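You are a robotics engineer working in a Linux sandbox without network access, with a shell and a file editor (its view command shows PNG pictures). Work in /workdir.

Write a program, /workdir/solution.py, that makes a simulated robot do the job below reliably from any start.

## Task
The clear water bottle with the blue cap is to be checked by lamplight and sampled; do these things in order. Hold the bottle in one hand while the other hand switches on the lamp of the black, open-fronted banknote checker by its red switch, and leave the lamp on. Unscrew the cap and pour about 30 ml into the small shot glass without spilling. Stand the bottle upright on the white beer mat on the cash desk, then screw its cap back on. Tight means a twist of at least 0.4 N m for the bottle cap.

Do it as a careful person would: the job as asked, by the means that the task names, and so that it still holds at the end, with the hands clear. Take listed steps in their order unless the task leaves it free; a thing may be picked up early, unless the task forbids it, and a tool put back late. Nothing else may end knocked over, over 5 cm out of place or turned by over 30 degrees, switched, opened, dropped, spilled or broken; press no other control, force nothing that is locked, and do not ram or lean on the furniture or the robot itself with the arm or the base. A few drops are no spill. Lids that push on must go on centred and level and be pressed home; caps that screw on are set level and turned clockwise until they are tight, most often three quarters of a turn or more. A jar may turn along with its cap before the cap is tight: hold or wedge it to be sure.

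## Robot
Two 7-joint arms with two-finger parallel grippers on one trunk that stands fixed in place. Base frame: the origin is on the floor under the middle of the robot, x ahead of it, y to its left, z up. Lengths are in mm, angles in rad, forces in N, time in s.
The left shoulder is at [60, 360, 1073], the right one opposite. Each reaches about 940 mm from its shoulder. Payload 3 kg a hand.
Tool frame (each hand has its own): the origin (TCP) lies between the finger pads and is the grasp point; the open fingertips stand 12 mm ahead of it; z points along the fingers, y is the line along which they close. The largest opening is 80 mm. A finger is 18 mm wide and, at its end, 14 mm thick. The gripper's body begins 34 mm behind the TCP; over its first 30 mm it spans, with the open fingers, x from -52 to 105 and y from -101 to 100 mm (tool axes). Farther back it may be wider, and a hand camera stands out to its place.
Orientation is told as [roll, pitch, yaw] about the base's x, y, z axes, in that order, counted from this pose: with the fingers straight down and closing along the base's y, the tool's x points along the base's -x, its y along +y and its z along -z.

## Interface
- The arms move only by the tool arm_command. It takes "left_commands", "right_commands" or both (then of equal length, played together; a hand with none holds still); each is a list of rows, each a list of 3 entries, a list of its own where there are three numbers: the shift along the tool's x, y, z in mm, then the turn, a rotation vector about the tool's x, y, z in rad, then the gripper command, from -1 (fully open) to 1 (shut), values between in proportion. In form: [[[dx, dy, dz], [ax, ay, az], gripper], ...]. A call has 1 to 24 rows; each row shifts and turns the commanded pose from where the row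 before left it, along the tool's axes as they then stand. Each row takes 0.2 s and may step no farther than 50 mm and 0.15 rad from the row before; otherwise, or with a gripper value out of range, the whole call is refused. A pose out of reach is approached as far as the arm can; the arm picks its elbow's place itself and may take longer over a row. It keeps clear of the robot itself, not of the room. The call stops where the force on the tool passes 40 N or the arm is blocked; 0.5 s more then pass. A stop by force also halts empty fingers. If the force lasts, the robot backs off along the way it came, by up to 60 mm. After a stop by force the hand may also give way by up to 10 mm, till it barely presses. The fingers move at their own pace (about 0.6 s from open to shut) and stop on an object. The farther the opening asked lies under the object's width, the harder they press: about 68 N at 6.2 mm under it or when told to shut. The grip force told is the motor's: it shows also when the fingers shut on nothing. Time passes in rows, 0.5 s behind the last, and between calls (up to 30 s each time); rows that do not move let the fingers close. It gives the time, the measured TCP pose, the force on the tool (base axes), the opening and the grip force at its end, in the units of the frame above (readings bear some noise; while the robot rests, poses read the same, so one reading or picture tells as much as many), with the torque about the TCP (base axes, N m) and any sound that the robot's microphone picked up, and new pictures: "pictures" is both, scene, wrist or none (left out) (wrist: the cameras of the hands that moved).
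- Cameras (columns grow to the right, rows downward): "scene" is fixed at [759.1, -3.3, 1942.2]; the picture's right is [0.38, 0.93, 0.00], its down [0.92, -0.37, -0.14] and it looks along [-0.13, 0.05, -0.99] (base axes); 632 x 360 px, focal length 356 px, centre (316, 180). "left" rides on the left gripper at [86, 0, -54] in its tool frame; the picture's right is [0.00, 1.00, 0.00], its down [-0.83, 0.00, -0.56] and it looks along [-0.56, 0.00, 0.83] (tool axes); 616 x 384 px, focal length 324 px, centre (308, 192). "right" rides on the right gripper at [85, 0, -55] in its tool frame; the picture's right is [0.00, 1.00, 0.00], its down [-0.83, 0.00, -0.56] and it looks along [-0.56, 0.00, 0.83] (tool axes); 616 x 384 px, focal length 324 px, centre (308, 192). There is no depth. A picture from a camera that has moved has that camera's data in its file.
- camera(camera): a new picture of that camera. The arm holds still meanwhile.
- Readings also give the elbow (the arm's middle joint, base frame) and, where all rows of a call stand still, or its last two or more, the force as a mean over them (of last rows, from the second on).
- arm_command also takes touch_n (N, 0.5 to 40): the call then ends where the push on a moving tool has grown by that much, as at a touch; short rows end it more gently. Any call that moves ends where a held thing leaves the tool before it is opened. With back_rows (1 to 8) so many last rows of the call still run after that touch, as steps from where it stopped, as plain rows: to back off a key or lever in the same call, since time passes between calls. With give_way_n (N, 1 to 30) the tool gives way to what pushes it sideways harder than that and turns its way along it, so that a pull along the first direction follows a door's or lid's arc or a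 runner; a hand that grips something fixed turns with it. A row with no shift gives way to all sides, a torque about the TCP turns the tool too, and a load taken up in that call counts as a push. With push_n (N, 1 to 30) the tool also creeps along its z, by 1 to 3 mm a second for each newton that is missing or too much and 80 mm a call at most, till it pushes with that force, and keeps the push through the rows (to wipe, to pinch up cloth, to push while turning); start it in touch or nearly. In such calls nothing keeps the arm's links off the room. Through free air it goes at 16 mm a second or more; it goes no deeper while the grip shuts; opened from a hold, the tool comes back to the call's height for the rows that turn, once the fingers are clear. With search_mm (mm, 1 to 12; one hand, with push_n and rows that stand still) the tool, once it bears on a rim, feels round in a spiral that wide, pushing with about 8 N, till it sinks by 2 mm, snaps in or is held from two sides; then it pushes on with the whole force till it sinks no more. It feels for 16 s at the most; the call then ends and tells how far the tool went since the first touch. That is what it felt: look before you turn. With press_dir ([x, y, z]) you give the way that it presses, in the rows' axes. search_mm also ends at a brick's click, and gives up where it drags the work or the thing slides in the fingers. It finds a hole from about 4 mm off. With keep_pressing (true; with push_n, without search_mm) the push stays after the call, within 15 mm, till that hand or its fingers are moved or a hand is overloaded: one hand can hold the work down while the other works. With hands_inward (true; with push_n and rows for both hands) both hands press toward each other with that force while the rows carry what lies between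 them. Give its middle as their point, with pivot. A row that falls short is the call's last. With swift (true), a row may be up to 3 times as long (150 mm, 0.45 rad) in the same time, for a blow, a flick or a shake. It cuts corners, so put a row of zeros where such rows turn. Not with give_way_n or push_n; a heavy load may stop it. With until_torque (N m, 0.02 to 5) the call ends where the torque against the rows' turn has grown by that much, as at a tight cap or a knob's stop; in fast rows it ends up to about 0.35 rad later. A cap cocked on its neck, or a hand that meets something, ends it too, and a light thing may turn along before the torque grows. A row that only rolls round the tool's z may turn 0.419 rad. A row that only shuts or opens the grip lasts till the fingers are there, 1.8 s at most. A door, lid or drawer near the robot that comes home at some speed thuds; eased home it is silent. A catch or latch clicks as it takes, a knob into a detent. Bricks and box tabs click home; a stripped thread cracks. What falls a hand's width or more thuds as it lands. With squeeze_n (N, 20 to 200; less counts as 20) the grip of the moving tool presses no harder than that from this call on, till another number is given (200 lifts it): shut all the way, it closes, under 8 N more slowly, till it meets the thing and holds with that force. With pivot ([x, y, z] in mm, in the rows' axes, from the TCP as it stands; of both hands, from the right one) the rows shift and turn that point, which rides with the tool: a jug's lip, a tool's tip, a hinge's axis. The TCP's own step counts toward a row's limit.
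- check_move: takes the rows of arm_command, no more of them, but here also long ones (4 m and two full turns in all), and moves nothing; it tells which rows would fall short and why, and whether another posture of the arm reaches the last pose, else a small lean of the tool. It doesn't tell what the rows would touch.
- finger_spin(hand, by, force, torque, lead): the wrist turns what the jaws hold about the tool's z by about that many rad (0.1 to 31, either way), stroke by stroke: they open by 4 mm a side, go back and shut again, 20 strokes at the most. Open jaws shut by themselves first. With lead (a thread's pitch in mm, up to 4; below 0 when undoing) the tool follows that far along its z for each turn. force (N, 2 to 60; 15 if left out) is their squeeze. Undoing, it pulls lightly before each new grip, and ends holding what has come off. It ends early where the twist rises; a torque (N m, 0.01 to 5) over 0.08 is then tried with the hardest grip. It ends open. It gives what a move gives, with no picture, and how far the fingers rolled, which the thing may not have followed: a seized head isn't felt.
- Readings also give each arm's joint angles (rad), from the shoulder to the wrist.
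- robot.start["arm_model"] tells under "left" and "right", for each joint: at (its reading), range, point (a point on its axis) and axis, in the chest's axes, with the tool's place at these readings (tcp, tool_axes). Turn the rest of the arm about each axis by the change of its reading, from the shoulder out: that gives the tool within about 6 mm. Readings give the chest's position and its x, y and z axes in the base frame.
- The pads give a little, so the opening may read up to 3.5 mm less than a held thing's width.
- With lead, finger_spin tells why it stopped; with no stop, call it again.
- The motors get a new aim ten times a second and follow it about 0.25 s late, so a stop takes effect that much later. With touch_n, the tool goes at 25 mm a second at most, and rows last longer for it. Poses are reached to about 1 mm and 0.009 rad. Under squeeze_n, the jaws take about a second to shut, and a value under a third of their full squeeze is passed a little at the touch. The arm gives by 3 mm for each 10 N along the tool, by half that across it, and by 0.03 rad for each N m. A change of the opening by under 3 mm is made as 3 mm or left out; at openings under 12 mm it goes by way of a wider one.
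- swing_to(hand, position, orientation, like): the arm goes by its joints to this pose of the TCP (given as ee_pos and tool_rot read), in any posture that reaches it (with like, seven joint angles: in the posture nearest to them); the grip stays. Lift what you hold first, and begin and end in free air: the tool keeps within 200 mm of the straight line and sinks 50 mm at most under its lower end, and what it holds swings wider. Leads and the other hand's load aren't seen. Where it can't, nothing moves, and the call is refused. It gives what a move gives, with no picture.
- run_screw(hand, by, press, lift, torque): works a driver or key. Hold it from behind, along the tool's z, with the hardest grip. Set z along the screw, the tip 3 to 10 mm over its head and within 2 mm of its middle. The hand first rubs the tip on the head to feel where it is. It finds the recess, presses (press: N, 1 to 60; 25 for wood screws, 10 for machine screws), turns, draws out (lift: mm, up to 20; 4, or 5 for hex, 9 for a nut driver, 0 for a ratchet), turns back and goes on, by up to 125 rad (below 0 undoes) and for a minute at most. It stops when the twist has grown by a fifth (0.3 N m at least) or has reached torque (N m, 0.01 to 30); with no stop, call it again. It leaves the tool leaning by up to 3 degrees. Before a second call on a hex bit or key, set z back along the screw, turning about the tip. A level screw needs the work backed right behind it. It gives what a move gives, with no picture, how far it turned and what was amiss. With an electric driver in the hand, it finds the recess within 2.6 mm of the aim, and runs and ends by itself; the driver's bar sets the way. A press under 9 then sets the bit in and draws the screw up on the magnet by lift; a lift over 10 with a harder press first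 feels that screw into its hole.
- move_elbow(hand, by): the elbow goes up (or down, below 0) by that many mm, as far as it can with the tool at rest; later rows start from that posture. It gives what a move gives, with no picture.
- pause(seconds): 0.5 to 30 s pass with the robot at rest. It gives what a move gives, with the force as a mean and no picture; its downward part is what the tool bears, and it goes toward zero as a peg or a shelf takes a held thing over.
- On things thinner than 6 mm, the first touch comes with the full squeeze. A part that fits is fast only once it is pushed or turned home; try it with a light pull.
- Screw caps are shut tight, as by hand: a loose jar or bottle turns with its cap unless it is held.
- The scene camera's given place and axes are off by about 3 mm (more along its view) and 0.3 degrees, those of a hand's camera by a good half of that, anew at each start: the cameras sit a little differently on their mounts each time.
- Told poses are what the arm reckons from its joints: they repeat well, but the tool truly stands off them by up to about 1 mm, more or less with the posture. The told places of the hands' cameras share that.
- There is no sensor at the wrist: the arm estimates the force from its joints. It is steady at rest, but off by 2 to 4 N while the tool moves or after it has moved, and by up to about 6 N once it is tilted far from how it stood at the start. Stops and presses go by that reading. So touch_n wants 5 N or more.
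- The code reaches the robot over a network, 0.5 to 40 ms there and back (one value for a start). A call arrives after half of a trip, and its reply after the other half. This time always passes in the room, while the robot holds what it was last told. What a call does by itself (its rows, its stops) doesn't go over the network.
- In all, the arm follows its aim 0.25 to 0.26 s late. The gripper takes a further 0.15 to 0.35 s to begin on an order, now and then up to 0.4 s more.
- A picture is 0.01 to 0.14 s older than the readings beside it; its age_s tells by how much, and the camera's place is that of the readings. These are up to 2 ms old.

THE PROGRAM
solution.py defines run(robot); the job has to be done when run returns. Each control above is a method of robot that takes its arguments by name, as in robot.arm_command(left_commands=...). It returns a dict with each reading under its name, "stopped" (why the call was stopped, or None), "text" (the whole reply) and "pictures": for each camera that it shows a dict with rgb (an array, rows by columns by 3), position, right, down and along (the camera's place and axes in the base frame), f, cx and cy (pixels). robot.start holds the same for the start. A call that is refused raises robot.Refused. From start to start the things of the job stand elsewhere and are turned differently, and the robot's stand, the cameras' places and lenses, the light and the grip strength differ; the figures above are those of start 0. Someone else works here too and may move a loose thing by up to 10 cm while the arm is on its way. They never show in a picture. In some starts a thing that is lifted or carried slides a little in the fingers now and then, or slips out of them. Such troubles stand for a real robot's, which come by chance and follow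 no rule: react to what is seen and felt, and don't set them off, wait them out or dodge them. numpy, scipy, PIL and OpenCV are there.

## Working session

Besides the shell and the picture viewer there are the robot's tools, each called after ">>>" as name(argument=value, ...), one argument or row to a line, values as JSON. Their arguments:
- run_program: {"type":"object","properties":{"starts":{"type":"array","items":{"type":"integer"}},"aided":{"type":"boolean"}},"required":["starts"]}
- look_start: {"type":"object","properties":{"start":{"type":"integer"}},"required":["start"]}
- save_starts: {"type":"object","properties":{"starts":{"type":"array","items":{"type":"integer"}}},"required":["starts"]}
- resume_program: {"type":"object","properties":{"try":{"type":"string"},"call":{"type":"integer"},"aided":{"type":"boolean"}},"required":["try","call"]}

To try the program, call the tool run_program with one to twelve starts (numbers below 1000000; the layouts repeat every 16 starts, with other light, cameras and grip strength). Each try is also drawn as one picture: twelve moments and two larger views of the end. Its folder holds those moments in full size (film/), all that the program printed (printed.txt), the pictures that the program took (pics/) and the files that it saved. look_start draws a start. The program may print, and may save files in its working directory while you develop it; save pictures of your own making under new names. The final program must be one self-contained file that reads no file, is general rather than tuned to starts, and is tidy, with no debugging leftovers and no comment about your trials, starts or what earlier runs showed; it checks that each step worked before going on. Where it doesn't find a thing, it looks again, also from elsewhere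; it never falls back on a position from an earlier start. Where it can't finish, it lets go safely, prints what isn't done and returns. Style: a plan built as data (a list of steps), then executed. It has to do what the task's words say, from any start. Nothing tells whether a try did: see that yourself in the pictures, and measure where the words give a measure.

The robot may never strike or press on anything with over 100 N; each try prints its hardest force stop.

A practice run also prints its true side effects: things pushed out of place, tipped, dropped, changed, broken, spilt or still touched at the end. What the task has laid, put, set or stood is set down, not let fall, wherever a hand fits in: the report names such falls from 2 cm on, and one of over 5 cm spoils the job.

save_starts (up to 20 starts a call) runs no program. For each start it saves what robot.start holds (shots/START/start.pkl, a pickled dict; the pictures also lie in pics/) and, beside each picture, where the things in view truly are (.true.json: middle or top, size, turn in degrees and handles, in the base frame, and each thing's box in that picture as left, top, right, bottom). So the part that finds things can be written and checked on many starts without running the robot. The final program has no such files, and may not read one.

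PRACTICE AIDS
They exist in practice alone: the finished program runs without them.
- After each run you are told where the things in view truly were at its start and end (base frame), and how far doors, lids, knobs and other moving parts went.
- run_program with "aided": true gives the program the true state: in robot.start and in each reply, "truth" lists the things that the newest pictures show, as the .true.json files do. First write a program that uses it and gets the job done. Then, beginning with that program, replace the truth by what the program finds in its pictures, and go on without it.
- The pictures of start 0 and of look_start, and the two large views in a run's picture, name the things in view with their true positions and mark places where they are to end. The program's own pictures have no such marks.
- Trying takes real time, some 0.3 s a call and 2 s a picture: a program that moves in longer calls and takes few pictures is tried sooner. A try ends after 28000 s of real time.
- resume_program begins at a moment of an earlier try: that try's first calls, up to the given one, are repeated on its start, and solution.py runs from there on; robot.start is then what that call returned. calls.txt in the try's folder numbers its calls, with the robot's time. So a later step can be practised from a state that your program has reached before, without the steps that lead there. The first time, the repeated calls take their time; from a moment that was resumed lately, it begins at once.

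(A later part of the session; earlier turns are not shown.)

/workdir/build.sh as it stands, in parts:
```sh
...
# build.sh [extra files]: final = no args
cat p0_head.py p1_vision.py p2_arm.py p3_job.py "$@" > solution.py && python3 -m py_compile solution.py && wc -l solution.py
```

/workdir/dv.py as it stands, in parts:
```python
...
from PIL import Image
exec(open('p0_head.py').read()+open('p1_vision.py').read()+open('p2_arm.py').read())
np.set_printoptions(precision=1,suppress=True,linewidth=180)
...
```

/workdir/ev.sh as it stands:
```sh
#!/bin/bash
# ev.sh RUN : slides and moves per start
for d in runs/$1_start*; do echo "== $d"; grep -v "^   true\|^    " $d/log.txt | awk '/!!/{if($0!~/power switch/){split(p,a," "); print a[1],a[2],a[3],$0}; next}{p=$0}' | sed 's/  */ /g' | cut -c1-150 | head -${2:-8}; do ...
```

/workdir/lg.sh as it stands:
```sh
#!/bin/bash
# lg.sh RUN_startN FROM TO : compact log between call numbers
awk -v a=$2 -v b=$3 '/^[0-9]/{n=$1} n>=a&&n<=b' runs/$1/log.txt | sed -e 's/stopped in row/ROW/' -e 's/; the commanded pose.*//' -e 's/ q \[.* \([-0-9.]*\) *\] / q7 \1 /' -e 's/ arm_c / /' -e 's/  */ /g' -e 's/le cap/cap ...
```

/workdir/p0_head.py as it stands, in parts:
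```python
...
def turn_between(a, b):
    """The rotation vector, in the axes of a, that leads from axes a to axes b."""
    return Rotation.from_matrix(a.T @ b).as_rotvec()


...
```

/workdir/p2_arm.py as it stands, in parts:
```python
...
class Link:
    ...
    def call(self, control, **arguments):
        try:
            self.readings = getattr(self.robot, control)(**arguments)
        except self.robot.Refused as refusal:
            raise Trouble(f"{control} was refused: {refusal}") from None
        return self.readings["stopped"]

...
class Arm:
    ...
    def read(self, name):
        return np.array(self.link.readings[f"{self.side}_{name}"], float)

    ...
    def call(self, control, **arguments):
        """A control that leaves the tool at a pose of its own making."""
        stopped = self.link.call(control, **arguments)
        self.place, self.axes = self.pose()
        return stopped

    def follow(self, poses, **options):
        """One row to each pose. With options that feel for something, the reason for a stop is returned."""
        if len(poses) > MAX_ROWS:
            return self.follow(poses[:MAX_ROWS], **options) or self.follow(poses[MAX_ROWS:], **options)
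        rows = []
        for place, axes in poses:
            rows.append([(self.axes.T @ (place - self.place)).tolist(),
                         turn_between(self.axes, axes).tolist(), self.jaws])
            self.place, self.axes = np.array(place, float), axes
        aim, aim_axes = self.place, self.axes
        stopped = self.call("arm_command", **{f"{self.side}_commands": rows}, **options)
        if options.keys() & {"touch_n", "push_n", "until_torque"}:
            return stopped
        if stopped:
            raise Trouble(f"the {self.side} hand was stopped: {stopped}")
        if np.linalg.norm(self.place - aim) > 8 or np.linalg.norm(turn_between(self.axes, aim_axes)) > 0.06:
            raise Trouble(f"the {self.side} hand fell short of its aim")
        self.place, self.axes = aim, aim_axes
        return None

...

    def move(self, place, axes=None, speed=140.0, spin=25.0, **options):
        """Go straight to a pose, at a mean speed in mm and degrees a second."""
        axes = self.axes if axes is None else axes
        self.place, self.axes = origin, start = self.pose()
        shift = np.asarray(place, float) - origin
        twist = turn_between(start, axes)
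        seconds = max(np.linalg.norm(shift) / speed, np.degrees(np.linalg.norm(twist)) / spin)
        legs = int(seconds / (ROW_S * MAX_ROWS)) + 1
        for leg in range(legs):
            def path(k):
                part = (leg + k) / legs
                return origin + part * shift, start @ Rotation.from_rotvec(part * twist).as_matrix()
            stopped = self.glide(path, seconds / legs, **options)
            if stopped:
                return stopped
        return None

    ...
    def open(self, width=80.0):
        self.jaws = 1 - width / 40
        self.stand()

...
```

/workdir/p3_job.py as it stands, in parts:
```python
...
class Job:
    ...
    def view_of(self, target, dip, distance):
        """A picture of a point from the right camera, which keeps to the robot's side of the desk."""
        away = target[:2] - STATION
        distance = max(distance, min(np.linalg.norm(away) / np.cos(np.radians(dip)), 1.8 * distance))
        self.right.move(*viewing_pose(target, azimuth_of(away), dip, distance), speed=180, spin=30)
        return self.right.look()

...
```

>>> run_program(
  starts=[1,10,7,5,8,22,25,29],
  aided=true,
)

```text
start 1: the program ran to its end; ended at 23 s after 28 calls; force stops 0; side effects: water bottle is still touched; picture: runs/013_start1/film.png
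truly, at the start (base frame, mm): water bottle middle [586.0, 152.0, 1019.0], turned -39.0 degrees; note checker power switch middle [959.0, -100.0, 1021.0], turned to -25.0 degrees (shut -25.0, open 25.0); shot glass middle [583.0, -164.0, 930.0], turned -145.0 degrees; beer mat middle [641.0, -7.0, 901.0], turned -26.0 degrees; bottle cap middle [586.0, 152.0, 1132.0], turned -39.0 degrees; ink pad middle [620.0, 280.0, 906.0], turned -90.0 degrees; one-unit coin middle [600.0, 365.0, 901.0], turned -107.0 degrees; one-unit coin middle [600.0, 400.0, 901.0], turned -60.0 degrees; brass token middle [640.0, 400.0, 901.0], turned -88.0 degrees; two-unit coin middle [600.0, 435.0, 901.0], turned 15.0 degrees; brass token middle [640.0, 435.0, 901.0], turned 59.0 degrees; two-unit coin middle [600.0, 470.0, 901.0], turned 170.0 degrees; half-unit coin middle [640.0, 470.0, 901.0], turned 31.0 degrees; rubber stamp middle [740.0, 450.0, 939.0], turned 90.0 degrees
truly, at the end (base frame, mm): water bottle middle [585.0, 152.0, 1046.0], turned -40.0 degrees; note checker power switch middle [959.0, -100.0, 1021.0], turned to -25.0 degrees (shut -25.0, open 25.0); shot glass middle [583.0, -164.0, 930.0], turned -145.0 degrees; beer mat middle [641.0, -7.0, 901.0], turned -26.0 degrees; bottle cap middle [585.0, 151.0, 1159.0], turned -40.0 degrees; ink pad middle [620.0, 280.0, 906.0], turned -90.0 degrees; banknote without a foil stripe middle [750.0, 150.0, 900.0], its own corners [[709.0, 211.0, 900.0], [723.0, 82.0, 900.0], [791.0, 89.0, 900.0], [777.0, 218.0, 900.0]], 100% lying open; one-unit coin middle [600.0, 365.0, 901.0], turned -107.0 degrees; coin counter crank middle [847.0, 175.0, 945.0], turned to -0.0 degrees (shut 0.0, open 360.0); banknote middle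 [770.0, -10.0, 900.0], its own corners [[742.0, 58.0, 900.0], [730.0, -72.0, 900.0], [798.0, -77.0, 901.0], [810.0, 52.0, 900.0]], 100% lying open; one-unit coin middle [600.0, 400.0, 901.0], turned -60.0 degrees; brass token middle [640.0, 400.0, 901.0], turned -88.0 degrees; token drawer middle [690.0, 180.0, 763.0], slid to 0.0 (shut 0.0, open 336.0); two-unit coin middle [600.0, 435.0, 901.0], turned 15.0 degrees; brass token middle [640.0, 435.0, 901.0], turned 59.0 degrees; two-unit coin middle [600.0, 470.0, 901.0], turned 170.0 degrees
truly, parts that move: note checker power switch turns from -25 (shut) to 25 (open) degrees: -25 at the start, -25 to -25 on the way, -25 at the end; coin counter crank turns from 0 (shut) to 360 (open) degrees: -0 at the start, -0 to -0 on the way, -0 at the end; token drawer slides from 0 (shut) to 336 (open) mm: 0 at the start, 0 to 0 on the way, 0 at the end
hold the bottle and switch on the lamp: arm_command was refused: row 6 steps farther than a row can; nothing moved
hold the bottle and switch on the lamp: arm_command was refused: row 6 steps farther than a row can; nothing moved
Not done: hold the bottle and switch on the lamp; unscrew the cap; pour the sample; stand the bottle on the mat; screw the cap on; clear the hands

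start 10: the program ran to its end; ended at 51 s after 59 calls; force stops 0; side effects: water bottle is still touched; picture: runs/013_start10/film.png
truly, at the start (base frame, mm): water bottle middle [801.0, 337.0, 1019.0], turned 63.0 degrees; note checker power switch middle [959.0, -50.0, 1021.0], turned to -25.0 degrees (shut -25.0, open 25.0); shot glass middle [630.0, -105.0, 930.0], turned -80.0 degrees; beer mat middle [649.0, 29.0, 901.0], turned -148.0 degrees; bottle cap middle [801.0, 337.0, 1132.0], turned 63.0 degrees; card terminal clear key middle [717.0, -151.0, 939.0], slid to -0.0 (shut 0.0, open 3.0); payment card middle [610.0, -220.0, 900.0], turned -90.0 degrees; card terminal 0 key middle [717.0, -180.0, 939.0], slid to -0.0 (shut 0.0, open 3.0); card terminal OK key middle [717.0, -209.0, 939.0], slid to -0.0 (shut 0.0, open 3.0); card terminal 7 key middle [744.0, -151.0, 939.0], slid to -0.0 (shut 0.0, open 3.0); card terminal 8 key middle [744.0, -180.0, 939.0], slid to -0.0 (shut 0.0, open 3.0); ink pad middle [620.0, 330.0, 906.0], turned -90.0 degrees; card terminal 9 key middle [744.0, -209.0, 939.0], slid to -0.0 (shut 0.0, open 3.0)
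truly, at the end (base frame, mm): water bottle middle [759.0, 101.0, 1039.0], turned 26.0 degrees; note checker power switch middle [959.0, -50.0, 1033.0], turned to 24.9 degrees (shut -25.0, open 25.0); shot glass middle [630.0, -105.0, 930.0], turned -80.0 degrees; beer mat middle [649.0, 29.0, 901.0], turned -148.0 degrees; bottle cap middle [759.0, 101.0, 1153.0], turned 26.0 degrees; banknote middle [770.0, 40.0, 900.0], its own corners [[742.0, 108.0, 900.0], [730.0, -22.0, 900.0], [798.0, -28.0, 901.0], [810.0, 102.0, 900.0]], 100% lying open; banknote without a foil stripe middle [750.0, 200.0, 900.0], its own corners [[709.0, 261.0, 900.0], [723.0, 132.0, 900.0], [791.0, 139.0, 900.0], [777.0, 268.0, 900.0]], 100% lying open; coin counter crank middle [847.0, 225.0, 945.0], turned to -0.0 degrees (shut 0.0, open 360.0); note checker middle [970.0, 20.0, 971.0], turned -90.0 degrees; card terminal 4 key middle [771.0, -151.0, 939.0], slid to -0.0 (shut 0.0, open 3.0); card terminal 7 key middle [744.0, -151.0, 939.0], slid to -0.0 (shut 0.0, open 3.0); card terminal 1 key middle [798.0, -151.0, 939.0], slid to -0.0 (shut 0.0, open 3.0); card terminal clear key middle [717.0, -151.0, 939.0], slid to -0.0 (shut 0.0, open 3.0); coin counter middle [980.0, 260.0, 985.0], turned -90.0 degrees; ink pad middle [620.0, 330.0, 906.0], turned -90.0 degrees; card terminal 5 key middle [771.0, -180.0, 939.0], slid to -0.0 (shut 0.0, open 3.0)
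truly, parts that move: note checker power switch turns from -25 (shut) to 25 (open) degrees: -25 at the start, -25 to 24.9 on the way, 24.9 at the end; card terminal clear key slides from 0 (shut) to 3 (open) mm: -0 at the start, -0 to -0 on the way, -0 at the end; card terminal 0 key slides from 0 (shut) to 3 (open) mm: -0 at the start, -0 to -0 on the way, -0 at the end; card terminal OK key slides from 0 (shut) to 3 (open) mm: -0 at the start, -0 to -0 on the way, -0 at the end; card terminal 7 key slides from 0 (shut) to 3 (open) mm: -0 at the start, -0 to -0 on the way, -0 at the end; card terminal 8 key slides from 0 (shut) to 3 (open) mm: -0 at the start, -0 to -0 on the way, -0 at the end; card terminal 9 key slides from 0 (shut) to 3 (open) mm: -0 at the start, -0 to -0 on the way, -0 at the end; label printer print key slides from 0 (shut) to 3 (open) mm: -0 at the start, -0 to -0 on the way, -0 at the end
unscrew the cap: arm_command was refused: row 4 steps farther than a row can; nothing moved
unscrew the cap: arm_command was refused: row 4 steps farther than a row can; nothing moved
Not done: unscrew the cap; pour the sample; stand the bottle on the mat; screw the cap on; clear the hands

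start 7: the program ran to its end; ended at 41 s after 54 calls; force stops 0; side effects: water bottle is still touched; picture: runs/013_start7/film.png
truly, at the start (base frame, mm): water bottle middle [793.0, 172.0, 1019.0], turned 3.0 degrees; note checker power switch middle [959.0, -200.0, 1021.0], turned to -25.0 degrees (shut -25.0, open 25.0); shot glass middle [693.0, -236.0, 930.0], turned 152.0 degrees; beer mat middle [605.0, -76.0, 901.0], turned 121.0 degrees; bottle cap middle [793.0, 172.0, 1132.0], turned 3.0 degrees; one-unit coin middle [600.0, 265.0, 901.0], turned -107.0 degrees; card terminal clear key middle [717.0, -301.0, 939.0], slid to -0.0 (shut 0.0, open 3.0); ink pad middle [620.0, 180.0, 906.0], turned -90.0 degrees
truly, at the end (base frame, mm): water bottle middle [794.0, 172.0, 1046.0], turned 1.0 degrees; note checker power switch middle [959.0, -200.0, 1021.0], turned to -25.0 degrees (shut -25.0, open 25.0); shot glass middle [693.0, -236.0, 930.0], turned 152.0 degrees; beer mat middle [605.0, -76.0, 901.0], turned 121.0 degrees; bottle cap middle [794.0, 172.0, 1160.0], turned 1.0 degrees; coin counter crank middle [847.0, 75.0, 945.0], turned to -0.0 degrees (shut 0.0, open 360.0); banknote without a foil stripe middle [750.0, 50.0, 900.0], its own corners [[709.0, 111.0, 900.0], [723.0, -18.0, 900.0], [791.0, -11.0, 900.0], [777.0, 118.0, 900.0]], 100% lying open; label printer print key middle [920.0, 320.0, 1014.0], slid to -0.0 (shut 0.0, open 3.0); coin counter middle [980.0, 110.0, 985.0], turned -90.0 degrees; rubber stamp middle [740.0, 350.0, 939.0], turned 90.0 degrees; ink pad middle [620.0, 180.0, 906.0], turned -90.0 degrees; label printer middle [925.0, 320.0, 955.0], turned -90.0 degrees; brass token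 middle [640.0, 300.0, 901.0], turned -88.0 degrees; one-unit coin middle [600.0, 265.0, 901.0], turned -107.0 degrees; brass token middle [640.0, 335.0, 901.0], turned 59.0 degrees; one-unit coin middle [600.0, 300.0, 901.0], turned -60.0 degrees
truly, parts that move: note checker power switch turns from -25 (shut) to 25 (open) degrees: -25 at the start, -25 to -25 on the way, -25 at the end; card terminal clear key slides from 0 (shut) to 3 (open) mm: -0 at the start, -0 to -0 on the way, -0 at the end; label printer print key slides from 0 (shut) to 3 (open) mm: -0 at the start, -0 to -0 on the way, -0 at the end; coin counter crank turns from 0 (shut) to 360 (open) degrees: -0 at the start, -0 to -0 on the way, -0 at the end; token drawer slides from 0 (shut) to 336 (open) mm: 0 at the start, 0 to 0 on the way, 0 at the end
hold the bottle and switch on the lamp: arm_command was refused: row 5 steps farther than a row can; nothing moved
hold the bottle and switch on the lamp: arm_command was refused: row 5 steps farther than a row can; nothing moved
Not done: hold the bottle and switch on the lamp; unscrew the cap; pour the sample; stand the bottle on the mat; screw the cap on; clear the hands

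start 5: the program ran to its end; ended at 21 s after 26 calls; force stops 0; side effects: water bottle is still touched; picture: runs/013_start5/film.png
truly, at the start (base frame, mm): water bottle middle [788.0, 226.0, 1019.0], turned 15.0 degrees; note checker power switch middle [959.0, -150.0, 1021.0], turned to -25.0 degrees (shut -25.0, open 25.0); shot glass middle [567.0, -186.0, 930.0], turned -36.0 degrees; beer mat middle [601.0, -39.0, 901.0], turned 177.0 degrees; bottle cap middle [788.0, 226.0, 1132.0], turned 15.0 degrees
truly, at the end (base frame, mm): water bottle middle [789.0, 226.0, 1044.0], turned 15.0 degrees; note checker power switch middle [959.0, -150.0, 1021.0], turned to -25.0 degrees (shut -25.0, open 25.0); shot glass middle [567.0, -186.0, 930.0], turned -36.0 degrees; beer mat middle [601.0, -39.0, 901.0], turned 177.0 degrees; bottle cap middle [790.0, 227.0, 1158.0], turned 15.0 degrees; coin counter crank middle [847.0, 125.0, 945.0], turned to -0.0 degrees (shut 0.0, open 360.0); banknote without a foil stripe middle [750.0, 100.0, 900.0], its own corners [[709.0, 161.0, 900.0], [723.0, 32.0, 900.0], [791.0, 39.0, 900.0], [777.0, 168.0, 900.0]], 100% lying open; coin counter middle [980.0, 160.0, 985.0], turned -90.0 degrees; ink pad middle [620.0, 230.0, 906.0], turned -90.0 degrees; label printer middle [925.0, 370.0, 955.0], turned -90.0 degrees; one-unit coin middle [600.0, 315.0, 901.0], turned -107.0 degrees; token drawer middle [690.0, 130.0, 763.0], slid to 0.0 (shut 0.0, open 336.0); banknote middle [770.0, -60.0, 900.0], its own corners [[742.0, 8.0, 900.0], [730.0, -122.0, 900.0], [798.0, -128.0, 901.0], [810.0, 2.0, 900.0]], 100% lying open; note checker middle [970.0, -80.0, 971.0], turned -90.0 degrees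; payment card middle [610.0, -320.0, 900.0], turned -90.0 degrees; card terminal clear key middle [717.0, -251.0, 939.0], slid to -0.0 (shut 0.0, open 3.0)
truly, parts that move: note checker power switch turns from -25 (shut) to 25 (open) degrees: -25 at the start, -25 to -25 on the way, -25 at the end; label printer print key slides from 0 (shut) to 3 (open) mm: -0 at the start, -0 to -0 on the way, -0 at the end; coin counter crank turns from 0 (shut) to 360 (open) degrees: -0 at the start, -0 to -0 on the way, -0 at the end; token drawer slides from 0 (shut) to 336 (open) mm: 0 at the start, 0 to 0 on the way, 0 at the end; card terminal clear key slides from 0 (shut) to 3 (open) mm: -0 at the start, -0 to -0 on the way, -0 at the end
hold the bottle and switch on the lamp: arm_command was refused: row 5 steps farther than a row can; nothing moved
hold the bottle and switch on the lamp: arm_command was refused: row 5 steps farther than a row can; nothing moved
Not done: hold the bottle and switch on the lamp; unscrew the cap; pour the sample; stand the bottle on the mat; screw the cap on; clear the hands

start 8: the program ran to its end; ended at 17 s after 21 calls; force stops 0; side effects: water bottle is still touched; picture: runs/013_start8/film.png
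truly, at the start (base frame, mm): water bottle middle [641.0, 209.0, 1019.0], turned -77.0 degrees; note checker power switch middle [959.0, -50.0, 1021.0], turned to -25.0 degrees (shut -25.0, open 25.0); shot glass middle [655.0, -118.0, 930.0], turned 93.0 degrees; beer mat middle [625.0, 68.0, 901.0], turned 24.0 degrees; bottle cap middle [641.0, 209.0, 1132.0], turned -77.0 degrees; till coffee key middle [800.0, -370.0, 1085.0], slid to -0.0 (shut 0.0, open 3.0); ink pad middle [620.0, 330.0, 906.0], turned -90.0 degrees; card terminal OK key middle [717.0, -209.0, 939.0], slid to -0.0 (shut 0.0, open 3.0); card terminal 0 key middle [717.0, -180.0, 939.0], slid to -0.0 (shut 0.0, open 3.0); card terminal clear key middle [717.0, -151.0, 939.0], slid to -0.0 (shut 0.0, open 3.0); payment card middle [610.0, -220.0, 900.0], turned -90.0 degrees; till soda key middle [800.0, -425.0, 1085.0], slid to -0.0 (shut 0.0, open 3.0); one-unit coin middle [600.0, 415.0, 901.0], turned -107.0 degrees; card terminal 9 key middle [744.0, -209.0, 939.0], slid to -0.0 (shut 0.0, open 3.0); card terminal 8 key middle [744.0, -180.0, 939.0], slid to -0.0 (shut 0.0, open 3.0); one-unit coin middle [600.0, 450.0, 901.0], turned -60.0 degrees
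truly, at the end (base frame, mm): water bottle middle [642.0, 208.0, 1045.0], turned -76.0 degrees; note checker power switch middle [959.0, -50.0, 1021.0], turned to -25.0 degrees (shut -25.0, open 25.0); shot glass middle [655.0, -118.0, 930.0], turned 93.0 degrees; beer mat middle [625.0, 68.0, 901.0], turned 24.0 degrees; bottle cap middle [642.0, 208.0, 1159.0], turned -76.0 degrees; banknote without a foil stripe middle [750.0, 200.0, 900.0], its own corners [[709.0, 261.0, 900.0], [723.0, 132.0, 900.0], [791.0, 139.0, 900.0], [777.0, 268.0, 900.0]], 100% lying open; ink pad middle [620.0, 330.0, 906.0], turned -90.0 degrees; coin counter crank middle [847.0, 225.0, 945.0], turned to -0.0 degrees (shut 0.0, open 360.0); one-unit coin middle [600.0, 415.0, 901.0], turned -107.0 degrees; banknote middle [770.0, 40.0, 900.0], its own corners [[742.0, 108.0, 900.0], [730.0, -22.0, 900.0], [798.0, -28.0, 901.0], [810.0, 102.0, 900.0]], 100% lying open; one-unit coin middle [600.0, 450.0, 901.0], turned -60.0 degrees; token drawer middle [690.0, 230.0, 763.0], slid to 0.0 (shut 0.0, open 336.0); coin counter middle [980.0, 260.0, 985.0], turned -90.0 degrees; till coffee key middle [800.0, -370.0, 1085.0], slid to -0.0 (shut 0.0, open 3.0); card terminal OK key middle [717.0, -209.0, 939.0], slid to -0.0 (shut 0.0, open 3.0); card terminal 0 key middle [717.0, -180.0, 939.0], slid to -0.0 (shut 0.0, open 3.0)
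truly, parts that move: note checker power switch turns from -25 (shut) to 25 (open) degrees: -25 at the start, -25 to -25 on the way, -25 at the end; till coffee key slides from 0 (shut) to 3 (open) mm: -0 at the start, -0 to -0 on the way, -0 at the end; card terminal OK key slides from 0 (shut) to 3 (open) mm: -0 at the start, -0 to -0 on the way, -0 at the end; card terminal 0 key slides from 0 (shut) to 3 (open) mm: -0 at the start, -0 to -0 on the way, -0 at the end; card terminal clear key slides from 0 (shut) to 3 (open) mm: -0 at the start, -0 to -0 on the way, -0 at the end; till soda key slides from 0 (shut) to 3 (open) mm: -0 at the start, -0 to -0 on the way, -0 at the end; card terminal 9 key slides from 0 (shut) to 3 (open) mm: -0 at the start, -0 to -0 on the way, -0 at the end; card terminal 8 key slides from 0 (shut) to 3 (open) mm: -0 at the start, -0 to -0 on the way, -0 at the end
hold the bottle and switch on the lamp: arm_command was refused: row 6 steps farther than a row can; nothing moved
hold the bottle and switch on the lamp: arm_command was refused: row 6 steps farther than a row can; nothing moved
Not done: hold the bottle and switch on the lamp; unscrew the cap; pour the sample; stand the bottle on the mat; screw the cap on; clear the hands

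start 22: the program ran to its end; ended at 49 s after 55 calls; force stops 0; side effects: water bottle is still touched; picture: runs/013_start22/film.png
truly, at the start (base frame, mm): water bottle middle [604.0, 219.0, 1019.0], turned 71.0 degrees; note checker power switch middle [959.0, -50.0, 1021.0], turned to -25.0 degrees (shut -25.0, open 25.0); shot glass middle [578.0, -79.0, 930.0], turned 166.0 degrees; beer mat middle [641.0, 23.0, 901.0], turned -2.0 degrees; bottle cap middle [604.0, 219.0, 1132.0], turned 71.0 degrees; ink pad middle [620.0, 330.0, 906.0], turned -90.0 degrees; card terminal clear key middle [717.0, -151.0, 939.0], slid to -0.0 (shut 0.0, open 3.0); card terminal 0 key middle [717.0, -180.0, 939.0], slid to -0.0 (shut 0.0, open 3.0); payment card middle [610.0, -220.0, 900.0], turned -90.0 degrees; card terminal OK key middle [717.0, -209.0, 939.0], slid to -0.0 (shut 0.0, open 3.0); till coffee key middle [800.0, -370.0, 1085.0], slid to -0.0 (shut 0.0, open 3.0); one-unit coin middle [600.0, 415.0, 901.0], turned -107.0 degrees; card terminal 7 key middle [744.0, -151.0, 939.0], slid to -0.0 (shut 0.0, open 3.0); card terminal 8 key middle [744.0, -180.0, 939.0], slid to -0.0 (shut 0.0, open 3.0); card terminal 9 key middle [744.0, -209.0, 939.0], slid to -0.0 (shut 0.0, open 3.0); one-unit coin middle [600.0, 450.0, 901.0], turned -60.0 degrees
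truly, at the end (base frame, mm): water bottle middle [755.0, 100.0, 1046.0], turned 55.0 degrees; note checker power switch middle [960.0, -50.0, 1033.0], turned to 24.9 degrees (shut -25.0, open 25.0); shot glass middle [578.0, -79.0, 930.0], turned 166.0 degrees; beer mat middle [641.0, 23.0, 901.0], turned -2.0 degrees; bottle cap middle [755.0, 100.0, 1160.0], turned 55.0 degrees; banknote middle [770.0, 40.0, 900.0], its own corners [[742.0, 108.0, 900.0], [730.0, -22.0, 900.0], [798.0, -28.0, 901.0], [810.0, 102.0, 900.0]], 100% lying open; banknote without a foil stripe middle [750.0, 200.0, 900.0], its own corners [[709.0, 261.0, 900.0], [723.0, 132.0, 900.0], [791.0, 139.0, 900.0], [777.0, 268.0, 900.0]], 100% lying open; coin counter crank middle [847.0, 225.0, 945.0], turned to -0.0 degrees (shut 0.0, open 360.0); note checker middle [970.0, 20.0, 971.0], turned -90.0 degrees; card terminal 7 key middle [744.0, -151.0, 939.0], slid to -0.0 (shut 0.0, open 3.0); card terminal 4 key middle [771.0, -151.0, 939.0], slid to -0.0 (shut 0.0, open 3.0); card terminal clear key middle [717.0, -151.0, 939.0], slid to -0.0 (shut 0.0, open 3.0); card terminal 1 key middle [798.0, -151.0, 939.0], slid to -0.0 (shut 0.0, open 3.0); coin counter middle [980.0, 260.0, 985.0], turned -90.0 degrees; ink pad middle [620.0, 330.0, 906.0], turned -90.0 degrees; card terminal 8 key middle [744.0, -180.0, 939.0], slid to -0.0 (shut 0.0, open 3.0)
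truly, parts that move: note checker power switch turns from -25 (shut) to 25 (open) degrees: -25 at the start, -25 to 24.9 on the way, 24.9 at the end; card terminal clear key slides from 0 (shut) to 3 (open) mm: -0 at the start, -0 to -0 on the way, -0 at the end; card terminal 0 key slides from 0 (shut) to 3 (open) mm: -0 at the start, -0 to -0 on the way, -0 at the end; card terminal OK key slides from 0 (shut) to 3 (open) mm: -0 at the start, -0 to -0 on the way, -0 at the end; till coffee key slides from 0 (shut) to 3 (open) mm: -0 at the start, -0 to -0 on the way, -0 at the end; card terminal 7 key slides from 0 (shut) to 3 (open) mm: -0 at the start, -0 to -0 on the way, -0 at the end; card terminal 8 key slides from 0 (shut) to 3 (open) mm: -0 at the start, -0 to -0 on the way, -0 at the end; card terminal 9 key slides from 0 (shut) to 3 (open) mm: -0 at the start, -0 to -0 on the way, -0 at the end
unscrew the cap: arm_command was refused: row 4 steps farther than a row can; nothing moved
unscrew the cap: arm_command was refused: row 4 steps farther than a row can; nothing moved
Not done: unscrew the cap; pour the sample; stand the bottle on the mat; screw the cap on; clear the hands

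start 25: the program ran to its end; ended at 54 s after 60 calls; force stops 0; side effects: water bottle is still touched; picture: runs/013_start25/film.png
truly, at the start (base frame, mm): water bottle middle [754.0, 323.0, 1019.0], turned 171.0 degrees; note checker power switch middle [959.0, -100.0, 1021.0], turned to -25.0 degrees (shut -25.0, open 25.0); shot glass middle [584.0, -138.0, 930.0], turned -60.0 degrees; beer mat middle [611.0, 12.0, 901.0], turned -94.0 degrees; bottle cap middle [754.0, 323.0, 1132.0], turned 171.0 degrees; ink pad middle [620.0, 280.0, 906.0], turned -90.0 degrees; one-unit coin middle [600.0, 365.0, 901.0], turned -107.0 degrees; one-unit coin middle [600.0, 400.0, 901.0], turned -60.0 degrees; two-unit coin middle [600.0, 435.0, 901.0], turned 15.0 degrees
truly, at the end (base frame, mm): water bottle middle [759.0, 51.0, 1040.0], turned 130.0 degrees; note checker power switch middle [959.0, -100.0, 1033.0], turned to 24.9 degrees (shut -25.0, open 25.0); shot glass middle [584.0, -138.0, 930.0], turned -60.0 degrees; beer mat middle [611.0, 12.0, 901.0], turned -94.0 degrees; bottle cap middle [759.0, 52.0, 1154.0], turned 130.0 degrees; banknote middle [770.0, -10.0, 900.0], its own corners [[742.0, 58.0, 900.0], [730.0, -72.0, 900.0], [798.0, -78.0, 901.0], [810.0, 52.0, 900.0]], 100% lying open; banknote without a foil stripe middle [750.0, 150.0, 900.0], its own corners [[709.0, 211.0, 900.0], [723.0, 82.0, 900.0], [791.0, 89.0, 900.0], [777.0, 218.0, 900.0]], 100% lying open; coin counter crank middle [847.0, 175.0, 945.0], turned to -0.0 degrees (shut 0.0, open 360.0); note checker middle [970.0, -30.0, 971.0], turned -90.0 degrees; card terminal 4 key middle [771.0, -201.0, 939.0], slid to -0.0 (shut 0.0, open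 3.0); card terminal 7 key middle [744.0, -201.0, 939.0], slid to -0.0 (shut 0.0, open 3.0); card terminal 1 key middle [798.0, -201.0, 939.0], slid to -0.0 (shut 0.0, open 3.0); card terminal clear key middle [717.0, -201.0, 939.0], slid to -0.0 (shut 0.0, open 3.0); coin counter middle [980.0, 210.0, 985.0], turned -90.0 degrees; card terminal 5 key middle [771.0, -230.0, 939.0], slid to -0.0 (shut 0.0, open 3.0); card terminal 8 key middle [744.0, -230.0, 939.0], slid to -0.0 (shut 0.0, open 3.0)
truly, parts that move: note checker power switch turns from -25 (shut) to 25 (open) degrees: -25 at the start, -25 to 24.9 on the way, 24.9 at the end; label printer print key slides from 0 (shut) to 3 (open) mm: -0 at the start, -0 to -0 on the way, -0 at the end; coin counter crank turns from 0 (shut) to 360 (open) degrees: -0 at the start, -0 to -0 on the way, -0 at the end; token drawer slides from 0 (shut) to 336 (open) mm: 0 at the start, 0 to 0 on the way, 0 at the end; card terminal clear key slides from 0 (shut) to 3 (open) mm: -0 at the start, -0 to -0 on the way, -0 at the end; card terminal 0 key slides from 0 (shut) to 3 (open) mm: -0 at the start, -0 to -0 on the way, -0 at the end; card terminal OK key slides from 0 (shut) to 3 (open) mm: -0 at the start, -0 to -0 on the way, -0 at the end; card terminal 1 key slides from 0 (shut) to 3 (open) mm: -0 at the start, -0 to -0 on the way, -0 at the end
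hold the bottle and switch on the lamp: arm_command was refused: row 6 steps farther than a row can; nothing moved
unscrew the cap: arm_command was refused: row 4 steps farther than a row can; nothing moved
unscrew the cap: arm_command was refused: row 4 steps farther than a row can; nothing moved
Not done: unscrew the cap; pour the sample; stand the bottle on the mat; screw the cap on; clear the hands

start 29: the program ran to its end; ended at 17 s after 21 calls; force stops 0; side effects: water bottle is still touched; picture: runs/013_start29/film.png
truly, at the start (base frame, mm): water bottle middle [730.0, 203.0, 1019.0], turned 32.0 degrees; note checker power switch middle [959.0, -200.0, 1021.0], turned to -25.0 degrees (shut -25.0, open 25.0); shot glass middle [564.0, -216.0, 930.0], turned 127.0 degrees; beer mat middle [670.0, -204.0, 901.0], turned 95.0 degrees; bottle cap middle [730.0, 203.0, 1132.0], turned 32.0 degrees
truly, at the end (base frame, mm): water bottle middle [729.0, 202.0, 1044.0], turned 32.0 degrees; note checker power switch middle [959.0, -200.0, 1021.0], turned to -25.0 degrees (shut -25.0, open 25.0); shot glass middle [564.0, -216.0, 930.0], turned 127.0 degrees; beer mat middle [670.0, -204.0, 901.0], turned 95.0 degrees; bottle cap middle [728.0, 201.0, 1157.0], turned 32.0 degrees; ink pad middle [620.0, 180.0, 906.0], turned -90.0 degrees; rubber stamp middle [740.0, 350.0, 939.0], turned 90.0 degrees; brass token middle [640.0, 300.0, 901.0], turned -88.0 degrees; one-unit coin middle [600.0, 265.0, 901.0], turned -107.0 degrees; coin counter crank middle [847.0, 75.0, 945.0], turned to -0.0 degrees (shut 0.0, open 360.0); brass token middle [640.0, 335.0, 901.0], turned 59.0 degrees; one-unit coin middle [600.0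, 300.0, 901.0], turned -60.0 degrees; banknote without a foil stripe middle [750.0, 50.0, 900.0], its own corners [[709.0, 111.0, 900.0], [723.0, -18.0, 900.0], [791.0, -11.0, 900.0], [777.0, 118.0, 900.0]], 100% lying open; label printer print key middle [920.0, 320.0, 1014.0], slid to -0.0 (shut 0.0, open 3.0); half-unit coin middle [640.0, 370.0, 901.0], turned 31.0 degrees; label printer middle [925.0, 320.0, 955.0], turned -90.0 degrees
truly, parts that move: note checker power switch turns from -25 (shut) to 25 (open) degrees: -25 at the start, -25 to -25 on the way, -25 at the end; label printer print key slides from 0 (shut) to 3 (open) mm: -0 at the start, -0 to -0 on the way, -0 at the end; coin counter crank turns from 0 (shut) to 360 (open) degrees: -0 at the start, -0 to -0 on the way, -0 at the end; token drawer slides from 0 (shut) to 336 (open) mm: 0 at the start, 0 to 0 on the way, 0 at the end
hold the bottle and switch on the lamp: arm_command was refused: row 5 steps farther than a row can; nothing moved
hold the bottle and switch on the lamp: arm_command was refused: row 5 steps farther than a row can; nothing moved
Not done: hold the bottle and switch on the lamp; unscrew the cap; pour the sample; stand the bottle on the mat; screw the cap on; clear the hands
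```

```bash
cd /workdir && python3 - <<'E'
s=open('p2_arm.py').read()
old=s[s.index("        rows = []\n        for place, axes in poses:"):s.index("        stopped = self.call(\"arm_command\", **{f\"{self.side}_commands\": rows}")]
new='''        rows = [[(axes.T @ (aim - place)).tolist(), turn_between(axes, aim_axes).tolist(), self.jaws]
                for (place, axes), (aim, aim_axes) in zip([(self.place, self.axes)] + poses, poses)]
        aim, aim_axes = poses[-1]
'''
s=s.replace(old,new)
open('p2_arm.py','w').write(s)
s=open('p3_job.py').read()
s=s.replace("dip, distance), speed=180, spin=30)","dip, distance))")
open('p3_job.py','w').write(s)
E
sed -i 's/speed=140.0, spin=25.0/speed=150.0, spin=26.0/' p2_arm.py
sed -n 1,60p kin.py
```

```text
import pickle, numpy as np
from scipy.spatial.transform import Rotation as Rot
R0=np.diag([-1.,1,-1])
def rpy2R(r): return Rot.from_euler('xyz',r).as_matrix()@R0
def R2rpy(R): return Rot.from_matrix(R@R0.T).as_euler('xyz')
def rv(v): return Rot.from_rotvec(v).as_matrix()
def rod(a,t):
    K=np.array([[0,-a[2],a[1]],[a[2],0,-a[0]],[-a[1],a[0],0]])
    return np.eye(3)+np.sin(t)*K+(1-np.cos(t))*K@K
class Arm:
    def __init__(s,st,side):
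        m=st['arm_model'][side]
        s.at=np.array(m['at']); s.ax=np.array(m['axis']); s.ax/=np.linalg.norm(s.ax,axis=1)[:,None]
        s.pt=np.array(m['point'])+st['chest position']; s.rng=np.array(m['range'])
        s.tcp=np.array(m['tcp'])+st['chest position']; s.R=Rot.from_matrix(np.array(m['tool_axes']).T).as_matrix()
    def fk(s,q):
        R=np.eye(3);t=np.zeros(3);A=[];P=[]
        for i in range(7):
            A.append(R@s.ax[i]);P.append(R@s.pt[i]+t)
            Ri=rod(s.ax[i],q[i]-s.at[i]); t=t+R@(s.pt[i]-Ri@s.pt[i]); R=R@Ri
        return R@s.tcp+t,R@s.R,np.array(A),np.array(P)
    def ik(s,p,R,q0,it=80,w=0.1):
        q=np.array(q0,float);mid=s.rng.mean(1);half=(s.rng[:,1]-s.rng[:,0])/2
        for k in range(it):
            pp,RR,A,P=s.fk(q)
            e=np.r_[(p-pp)/300,Rot.from_matrix(R@RR.T).as_rotvec()]
            J=np.r_[np.cross(A,pp-P).T/300,A.T]
            Ji=J.T@np.linalg.inv(J@J.T+1e-3*np.eye(6))
            g=-((q-mid)/half)**7*w*(k<it-10)
            dq=Ji@e+(np.eye(7)-Ji@J)@g
            n=np.abs(dq).max()
            if n>0.3:dq*=0.3/n
            q=np.clip(q+dq,s.rng[:,0],s.rng[:,1])
            if n<1e-4:break
        pp,RR,A,P=s.fk(q)
        return q,np.linalg.norm(p-pp)+300*np.linalg.norm(Rot.from_matrix(R@RR.T).as_rotvec())
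    def margin(s,q): return np.minimum(q-s.rng[:,0],s.rng[:,1]-q).min()
def side(az,up=1,dip=0):
    z=np.array([np.cos(az)*np.cos(dip),np.sin(az)*np.cos(dip),-np.sin(dip)])
    x=up*np.array([np.cos(az)*np.sin(dip),np.sin(az)*np.sin(dip),np.cos(dip)])
    return np.c_[x,np.cross(z,x),z]
st=pickle.load(open('/workdir/shots/0/start.pkl','rb'))
L=Arm(st,'left');Rr=Arm(st,'right')
np.set_printoptions(precision=2,suppress=True,linewidth=160)
def spheres(arm,q):
    p,R,A,P=arm.fk(q); W=P[4]; hub=A[5]; f=W-P[3]; f/=np.linalg.norm(f)
    a5=A[4]*np.sign(A[4]@f)
    if arm is L: hub=-hub
    off=P[6]-W-107*R[:,2]
    S=[(P[3],65),(W-220*a5,58),(W-150*a5+55*hub,45),(W-80*a5+85*hub,40),(W+80*hub,55),(W+50*hub,55),(W,52),(W+off,52),(W+off-35*R[:,2],48),(W+off+70*R[:,2],52)]
    for y in (-75,-40,0,40,75): S.append((p+R@[0,y,-62],33))
    S.append((p+R@[86,0,-54],26))
    return S
```

```bash
cd /workdir && ./lg.sh 013_start10 1 60 230; ./ev.sh 013
```

```text
1 t3.5 hold_bottle:566/pick_up:524 l [ 434.8 317.2 1309.1] F [ 0.1 -0.1 0. ] Tz -0.02 w 79.9 79.9 q7 0.1  | true bottle [ 801 337 1019] tilt 0 yaw 63 cap [ 801 337 1132] tilt 0 yaw 63 
3 t6.7 hold_bottle:566/pick_up:525 swing l [ 695. 403.3 1327.9] F [ 2. -4.2 -3.6] Tz 0.28 w 79.9 79.9 q7 1.1  | true bottle [ 801 337 1019] tilt 0 yaw 63 cap [ 801 337 1132] tilt 0 yaw 63 
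5 t8.2 hold_bottle:566/pick_up:527 l [ 696.5 403.1 1187.9] F [ 0.7 -3.3 -1.7] Tz 0.26 w 79.9 79.9 q7 0.8  | true bottle [ 801 337 1019] tilt 0 yaw 63 cap [ 801 337 1132] tilt 0 yaw 63 
7 hold_bottle:566/pick_up:528 look left | true bottle [ 801 337 1019] tilt 0 yaw 63 cap [ 801 337 1132] tilt 0 yaw 63 
 find SHUT_CAP [ 803.7 333.4 1132. ] score 0.94 err [ 2.7 -3.6 0. ]
8 t10.4 hold_bottle:566/pick_up:535 l [ 708.2 394. 1018. ] F [ 0.4 -3.5 -2.5] Tz 0.24 w 79.9 79.9 q7 0.5  | true bottle [ 801 337 1019] tilt 0 yaw 63 cap [ 801 337 1132] tilt 0 yaw 63 
10 hold_bottle:566/pick_up:536 look left | true bottle [ 801 337 1019] tilt 0 yaw 63 cap [ 801 337 1132] tilt 0 yaw 63 
 find BAND [ 802.7 334.4 1011. ] score 0.91 err [ 1.7 -2.6 0. ]
11 t11.3 hold_bottle:566/pick_up:535 l [ 745.1 369.4 1019. ] F [-0.4 -2.7 -3.4] Tz 0.16 w 79.9 79.9 q7 0.5  | true bottle [ 801 337 1019] tilt 0 yaw 63 cap [ 801 337 1132] tilt 0 yaw 63 
13 hold_bottle:566/pick_up:536 look left | true bottle [ 801 337 1019] tilt 0 yaw 63 cap [ 801 337 1132] tilt 0 yaw 63 
 find BAND [ 801.8 334.6 1011. ] score 0.51 err [ 0.8 -2.4 0. ]
14 t13.2 hold_bottle:566/pick_up:540 l [ 800.1 336.2 1017.2] F [ 0.6 -1. -2.2] Tz 0.02 w 79.9 79.9 q7 0.5  | true bottle [ 801 337 1019] tilt 0 yaw 63 in hand [ 1.8 -1.2 0.3] cap [ 801 337 1133] tilt 0 yaw 63 
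16 t14.8 hold_bottle:566/pick_up:541/grip_bottle:544 l [ 800. 336.5 1017.3] F [ 2. -1.3 -2.2] Tz 0.02 w 68.9 79.9 q7 0.5  | true bottle [ 801 336 1019] tilt 0 yaw 63 in hand [ 1.7 -0.1 1.1] cap [ 801 336 1133] tilt 0 yaw 63 
18 t16.4 hold_bottle:568 l [ 800.3 336. 1043.9] F [ 1.7 -3.9 -5. ] Tz 0.09 w 68.9 79.9 q7 0.6  | true bottle [ 801 336 1046] tilt 0 yaw 63 in hand [ 2.1 -0.4 0.6] cap [ 801 335 1159] tilt 0 yaw 63 
20 t19.1 hold_bottle:571/view_of:475 r [ 556.4 59.4 1289. ] F [ 0.6 -0.2 -1.2] Tz 0 w 68.9 79.9 q7 -0.3  | true bottle [ 801 336 1046] tilt 0 yaw 63 in hand [ 2.3 -0.1 0.6] cap [ 801 335 1159] tilt 0 yaw 63 
22 hold_bottle:571/view_of:476 look right | true bottle [ 801 336 1046] tilt 0 yaw 63 in hand [ 2.3 -0.1 0.6] cap [ 801 336 1159] tilt 0 yaw 63 
 find SHUT_CAP [ 802.5 334.9 1163.8] score 0.84 err [ 1.5 -1.1 4.8]
23 t21.6 check_glass:486/view_of:475 r [ 462.4 -135.2 1191.4] F [0.2 1.6 1.3] Tz -0.05 w 68.9 79.9 q7 0.3  | true bottle [ 801 336 1046] tilt 0 yaw 63 in hand [ 2.2 -0.4 0.6] cap [ 801 335 1159] tilt 0 yaw 63 
25 check_glass:486/view_of:476 look right | true bottle [ 801 336 1046] tilt 0 yaw 63 in hand [ 2.2 -0.4 0.6] cap [ 801 335 1159] tilt 0 yaw 63 
 find RIM [ 634.6 -104.7 960. ] score 0.73 err [4.6 0.3 0. ]
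26 t22.7 light_lamp:619 r [ 463.1 -133.1 1214.4] F [ 0.7 -0.2 0.1] Tz -0.29 w 68.9 79.9 q7 0.3  | true bottle [ 801 336 1046] tilt 0 yaw 63 in hand [ 2.3 -0.2 0.6] cap [ 801 335 1159] tilt 0 yaw 63 
28 t25.2 light_lamp:620 swing r [ 856.6 -55. 1134.5] F [0.6 1.5 0.1] Tz -0.07 w 68.9 79.9 q7 -0.3  | true bottle [ 801 336 1046] tilt 0 yaw 63 in hand [ 2.2 -0.1 0.6] cap [ 801 336 1159] tilt 0 yaw 63 
30 t28.8 light_lamp:621 r [ 856.4 -55.1 1135. ] F [-0.4 0.9 0.2] Tz -0.17 w 68.9 0 q7 -0.3  | true bottle [ 801 336 1046] tilt 0 yaw 63 in hand [ 2.2 -0.3 0.6] cap [ 801 335 1159] tilt 0 yaw 63 
32 t29.7 light_lamp:622/carry:589 l [ 800.3 336.1 1037.9] F [ 1.1 -2.7 -5.7] Tz 0.24 w 68.9 0 q7 0.6  | true bottle [ 801 336 1040] tilt 0 yaw 63 in hand [ 2.1 -0.3 0.6] cap [ 801 335 1153] tilt 0 yaw 63 
34 t31.2 light_lamp:622/carry:589 l [ 697.6 336.3 1037.7] F [ 0.8 -3.1 -7.5] Tz 0.11 w 68.9 0 q7 0.5  | true bottle [ 698 336 1040] tilt 0 yaw 63 in hand [2.3 0. 0.5] cap [ 698 335 1153] tilt 0 yaw 63 
36 t34.2 light_lamp:622/carry:589 l [ 759.7 101.9 1037.2] F [ 1.9 -1.3 -4.9] Tz 0.05 w 68.9 0 q7 0.8  | true bottle [ 760 101 1039] tilt 0 yaw 25 in hand [1.8 0. 0.9] cap [ 760 101 1153] tilt 0 yaw 25 
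38 light_lamp:624 look right | true bottle [ 760 101 1039] tilt 0 yaw 25 in hand [1.8 0. 0.9] cap [ 760 101 1153] tilt 0 yaw 25 
 lamp_glows 0.0
 find_lever [ 963.8 -50.1 1024.5]
39 t36 light_lamp:634 r [902.3 -55.3 996.6] F [0.6 1.2 0. ] Tz 0.06 w 68.9 0 q7 -0.3  | true bottle [ 759 101 1039] tilt 0 yaw 26 in hand [ 1.6 -0. 0.8] cap [ 759 101 1153] tilt 0 yaw 26 
41 t39.1 light_lamp:635 r [943.4 -55.7 997.4] F [ 0.2 1. -0.5] Tz -0.13 w 68.9 0 q7  | true bottle [ 759 101 1039] tilt 0 yaw 26 in hand [1.8 0.3 0.7] cap [ 759 101 1153] tilt 0 yaw 26 
43 t40 light_lamp:636 r [ 943.6 -56.3 1001.4] F [-1.7 0.1 0.3] Tz -0.28 w 68.9 0 q7 ['right hand out of reach, approached as far as the arm can: row 2 (row 2: the arm is stretched; short by 5 mm and 0 rad)'] | true bottle [ 759 10
45 t42.2 light_lamp:637 r [ 941.4 -54.9 1022.3] F [ 0.3 -0.1 0.4] Tz -0.04 w 68.9 0 q7 ['heard: click']
 !! MOVED note checker power switch [959.0, -50.0, 1021.0] -> [959.0, -50.0, 1033.0] 24.9 | true bottle [ 759 101 1039] tilt 0 yaw 26 in hand [1.6 0.1 0.7] cap [ 759 101 1153] tilt 0 yaw 26 
47 t43.5 light_lamp:638 r [ 901.2 -55. 1019. ] F [0.3 0.6 0.2] Tz -0.14 w 68.9 0 q7  | true bottle [ 759 101 1039] tilt 0 yaw 26 in hand [1.5 0.1 0.7] cap [ 759 101 1153] tilt 0 yaw 26 
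49 t45.1 light_lamp:639 r [ 850.5 -55.6 1134. ] F [-0.3 0.7 -1. ] Tz -0.23 w 68.9 0 q7 0.1  | true bottle [ 759 101 1039] tilt 0 yaw 26 in hand [1.8 0.2 0.7] cap [ 760 101 1153] tilt 0 yaw 26 
51 light_lamp:624 look right | true bottle [ 759 101 1039] tilt 0 yaw 26 in hand [1.8 0.2 0.7] cap [ 760 101 1153] tilt 0 yaw 26 
 lamp_glows 1.0
52 t48.9 light_lamp:642 r [ 479.3 -200.5 1280.6] F [0.9 0.6 0.3] Tz -0.05 w 68.9 0 q7  | true bottle [ 759 101 1039] tilt 0 yaw 26 in hand [1.6 0.1 0.6] cap [ 759 101 1153] tilt 0 yaw 26 
54 t49.8 light_lamp:643 swing r [ 479.6 -200. 1280.3] F [ 0.3 0.4 -0.3] Tz -0.14 w 68.9 0 q7 -0.1  | true bottle [ 759 101 1039] tilt 0 yaw 26 in hand [1.7 0.2 0.7] cap [ 760 100 1153] tilt 0 yaw 26 
56 hold_bottle:571/view_of:475 arm_command REFUSED arm_command was refused: row 4 steps farther than a row can; nothing moved
57 t51.2 recover:840/clear_right:601 r [ 480.1 -200. 1280.2] F [ 0.1 0.4 -0.1] Tz -0.13 w 68.9 56.4 q7 -0.1  | true bottle [ 759 101 1039] tilt 0 yaw 26 in hand [1.7 0.2 0.7] cap [ 759 101 1153] tilt 0 yaw 26 
59 hold_bottle:571/view_of:475 arm_command REFUSED arm_command was refused: row 4 steps farther than a row can; nothing moved

== runs/013_start1
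== runs/013_start10
== runs/013_start22
== runs/013_start25
== runs/013_start29
== runs/013_start5
== runs/013_start7
36 t29.5 hold_bottle:568 !! SLID water bottle [ 1.4 -0.4 5. ] -> [-21.6 0.4 5.2]
== runs/013_start8
```

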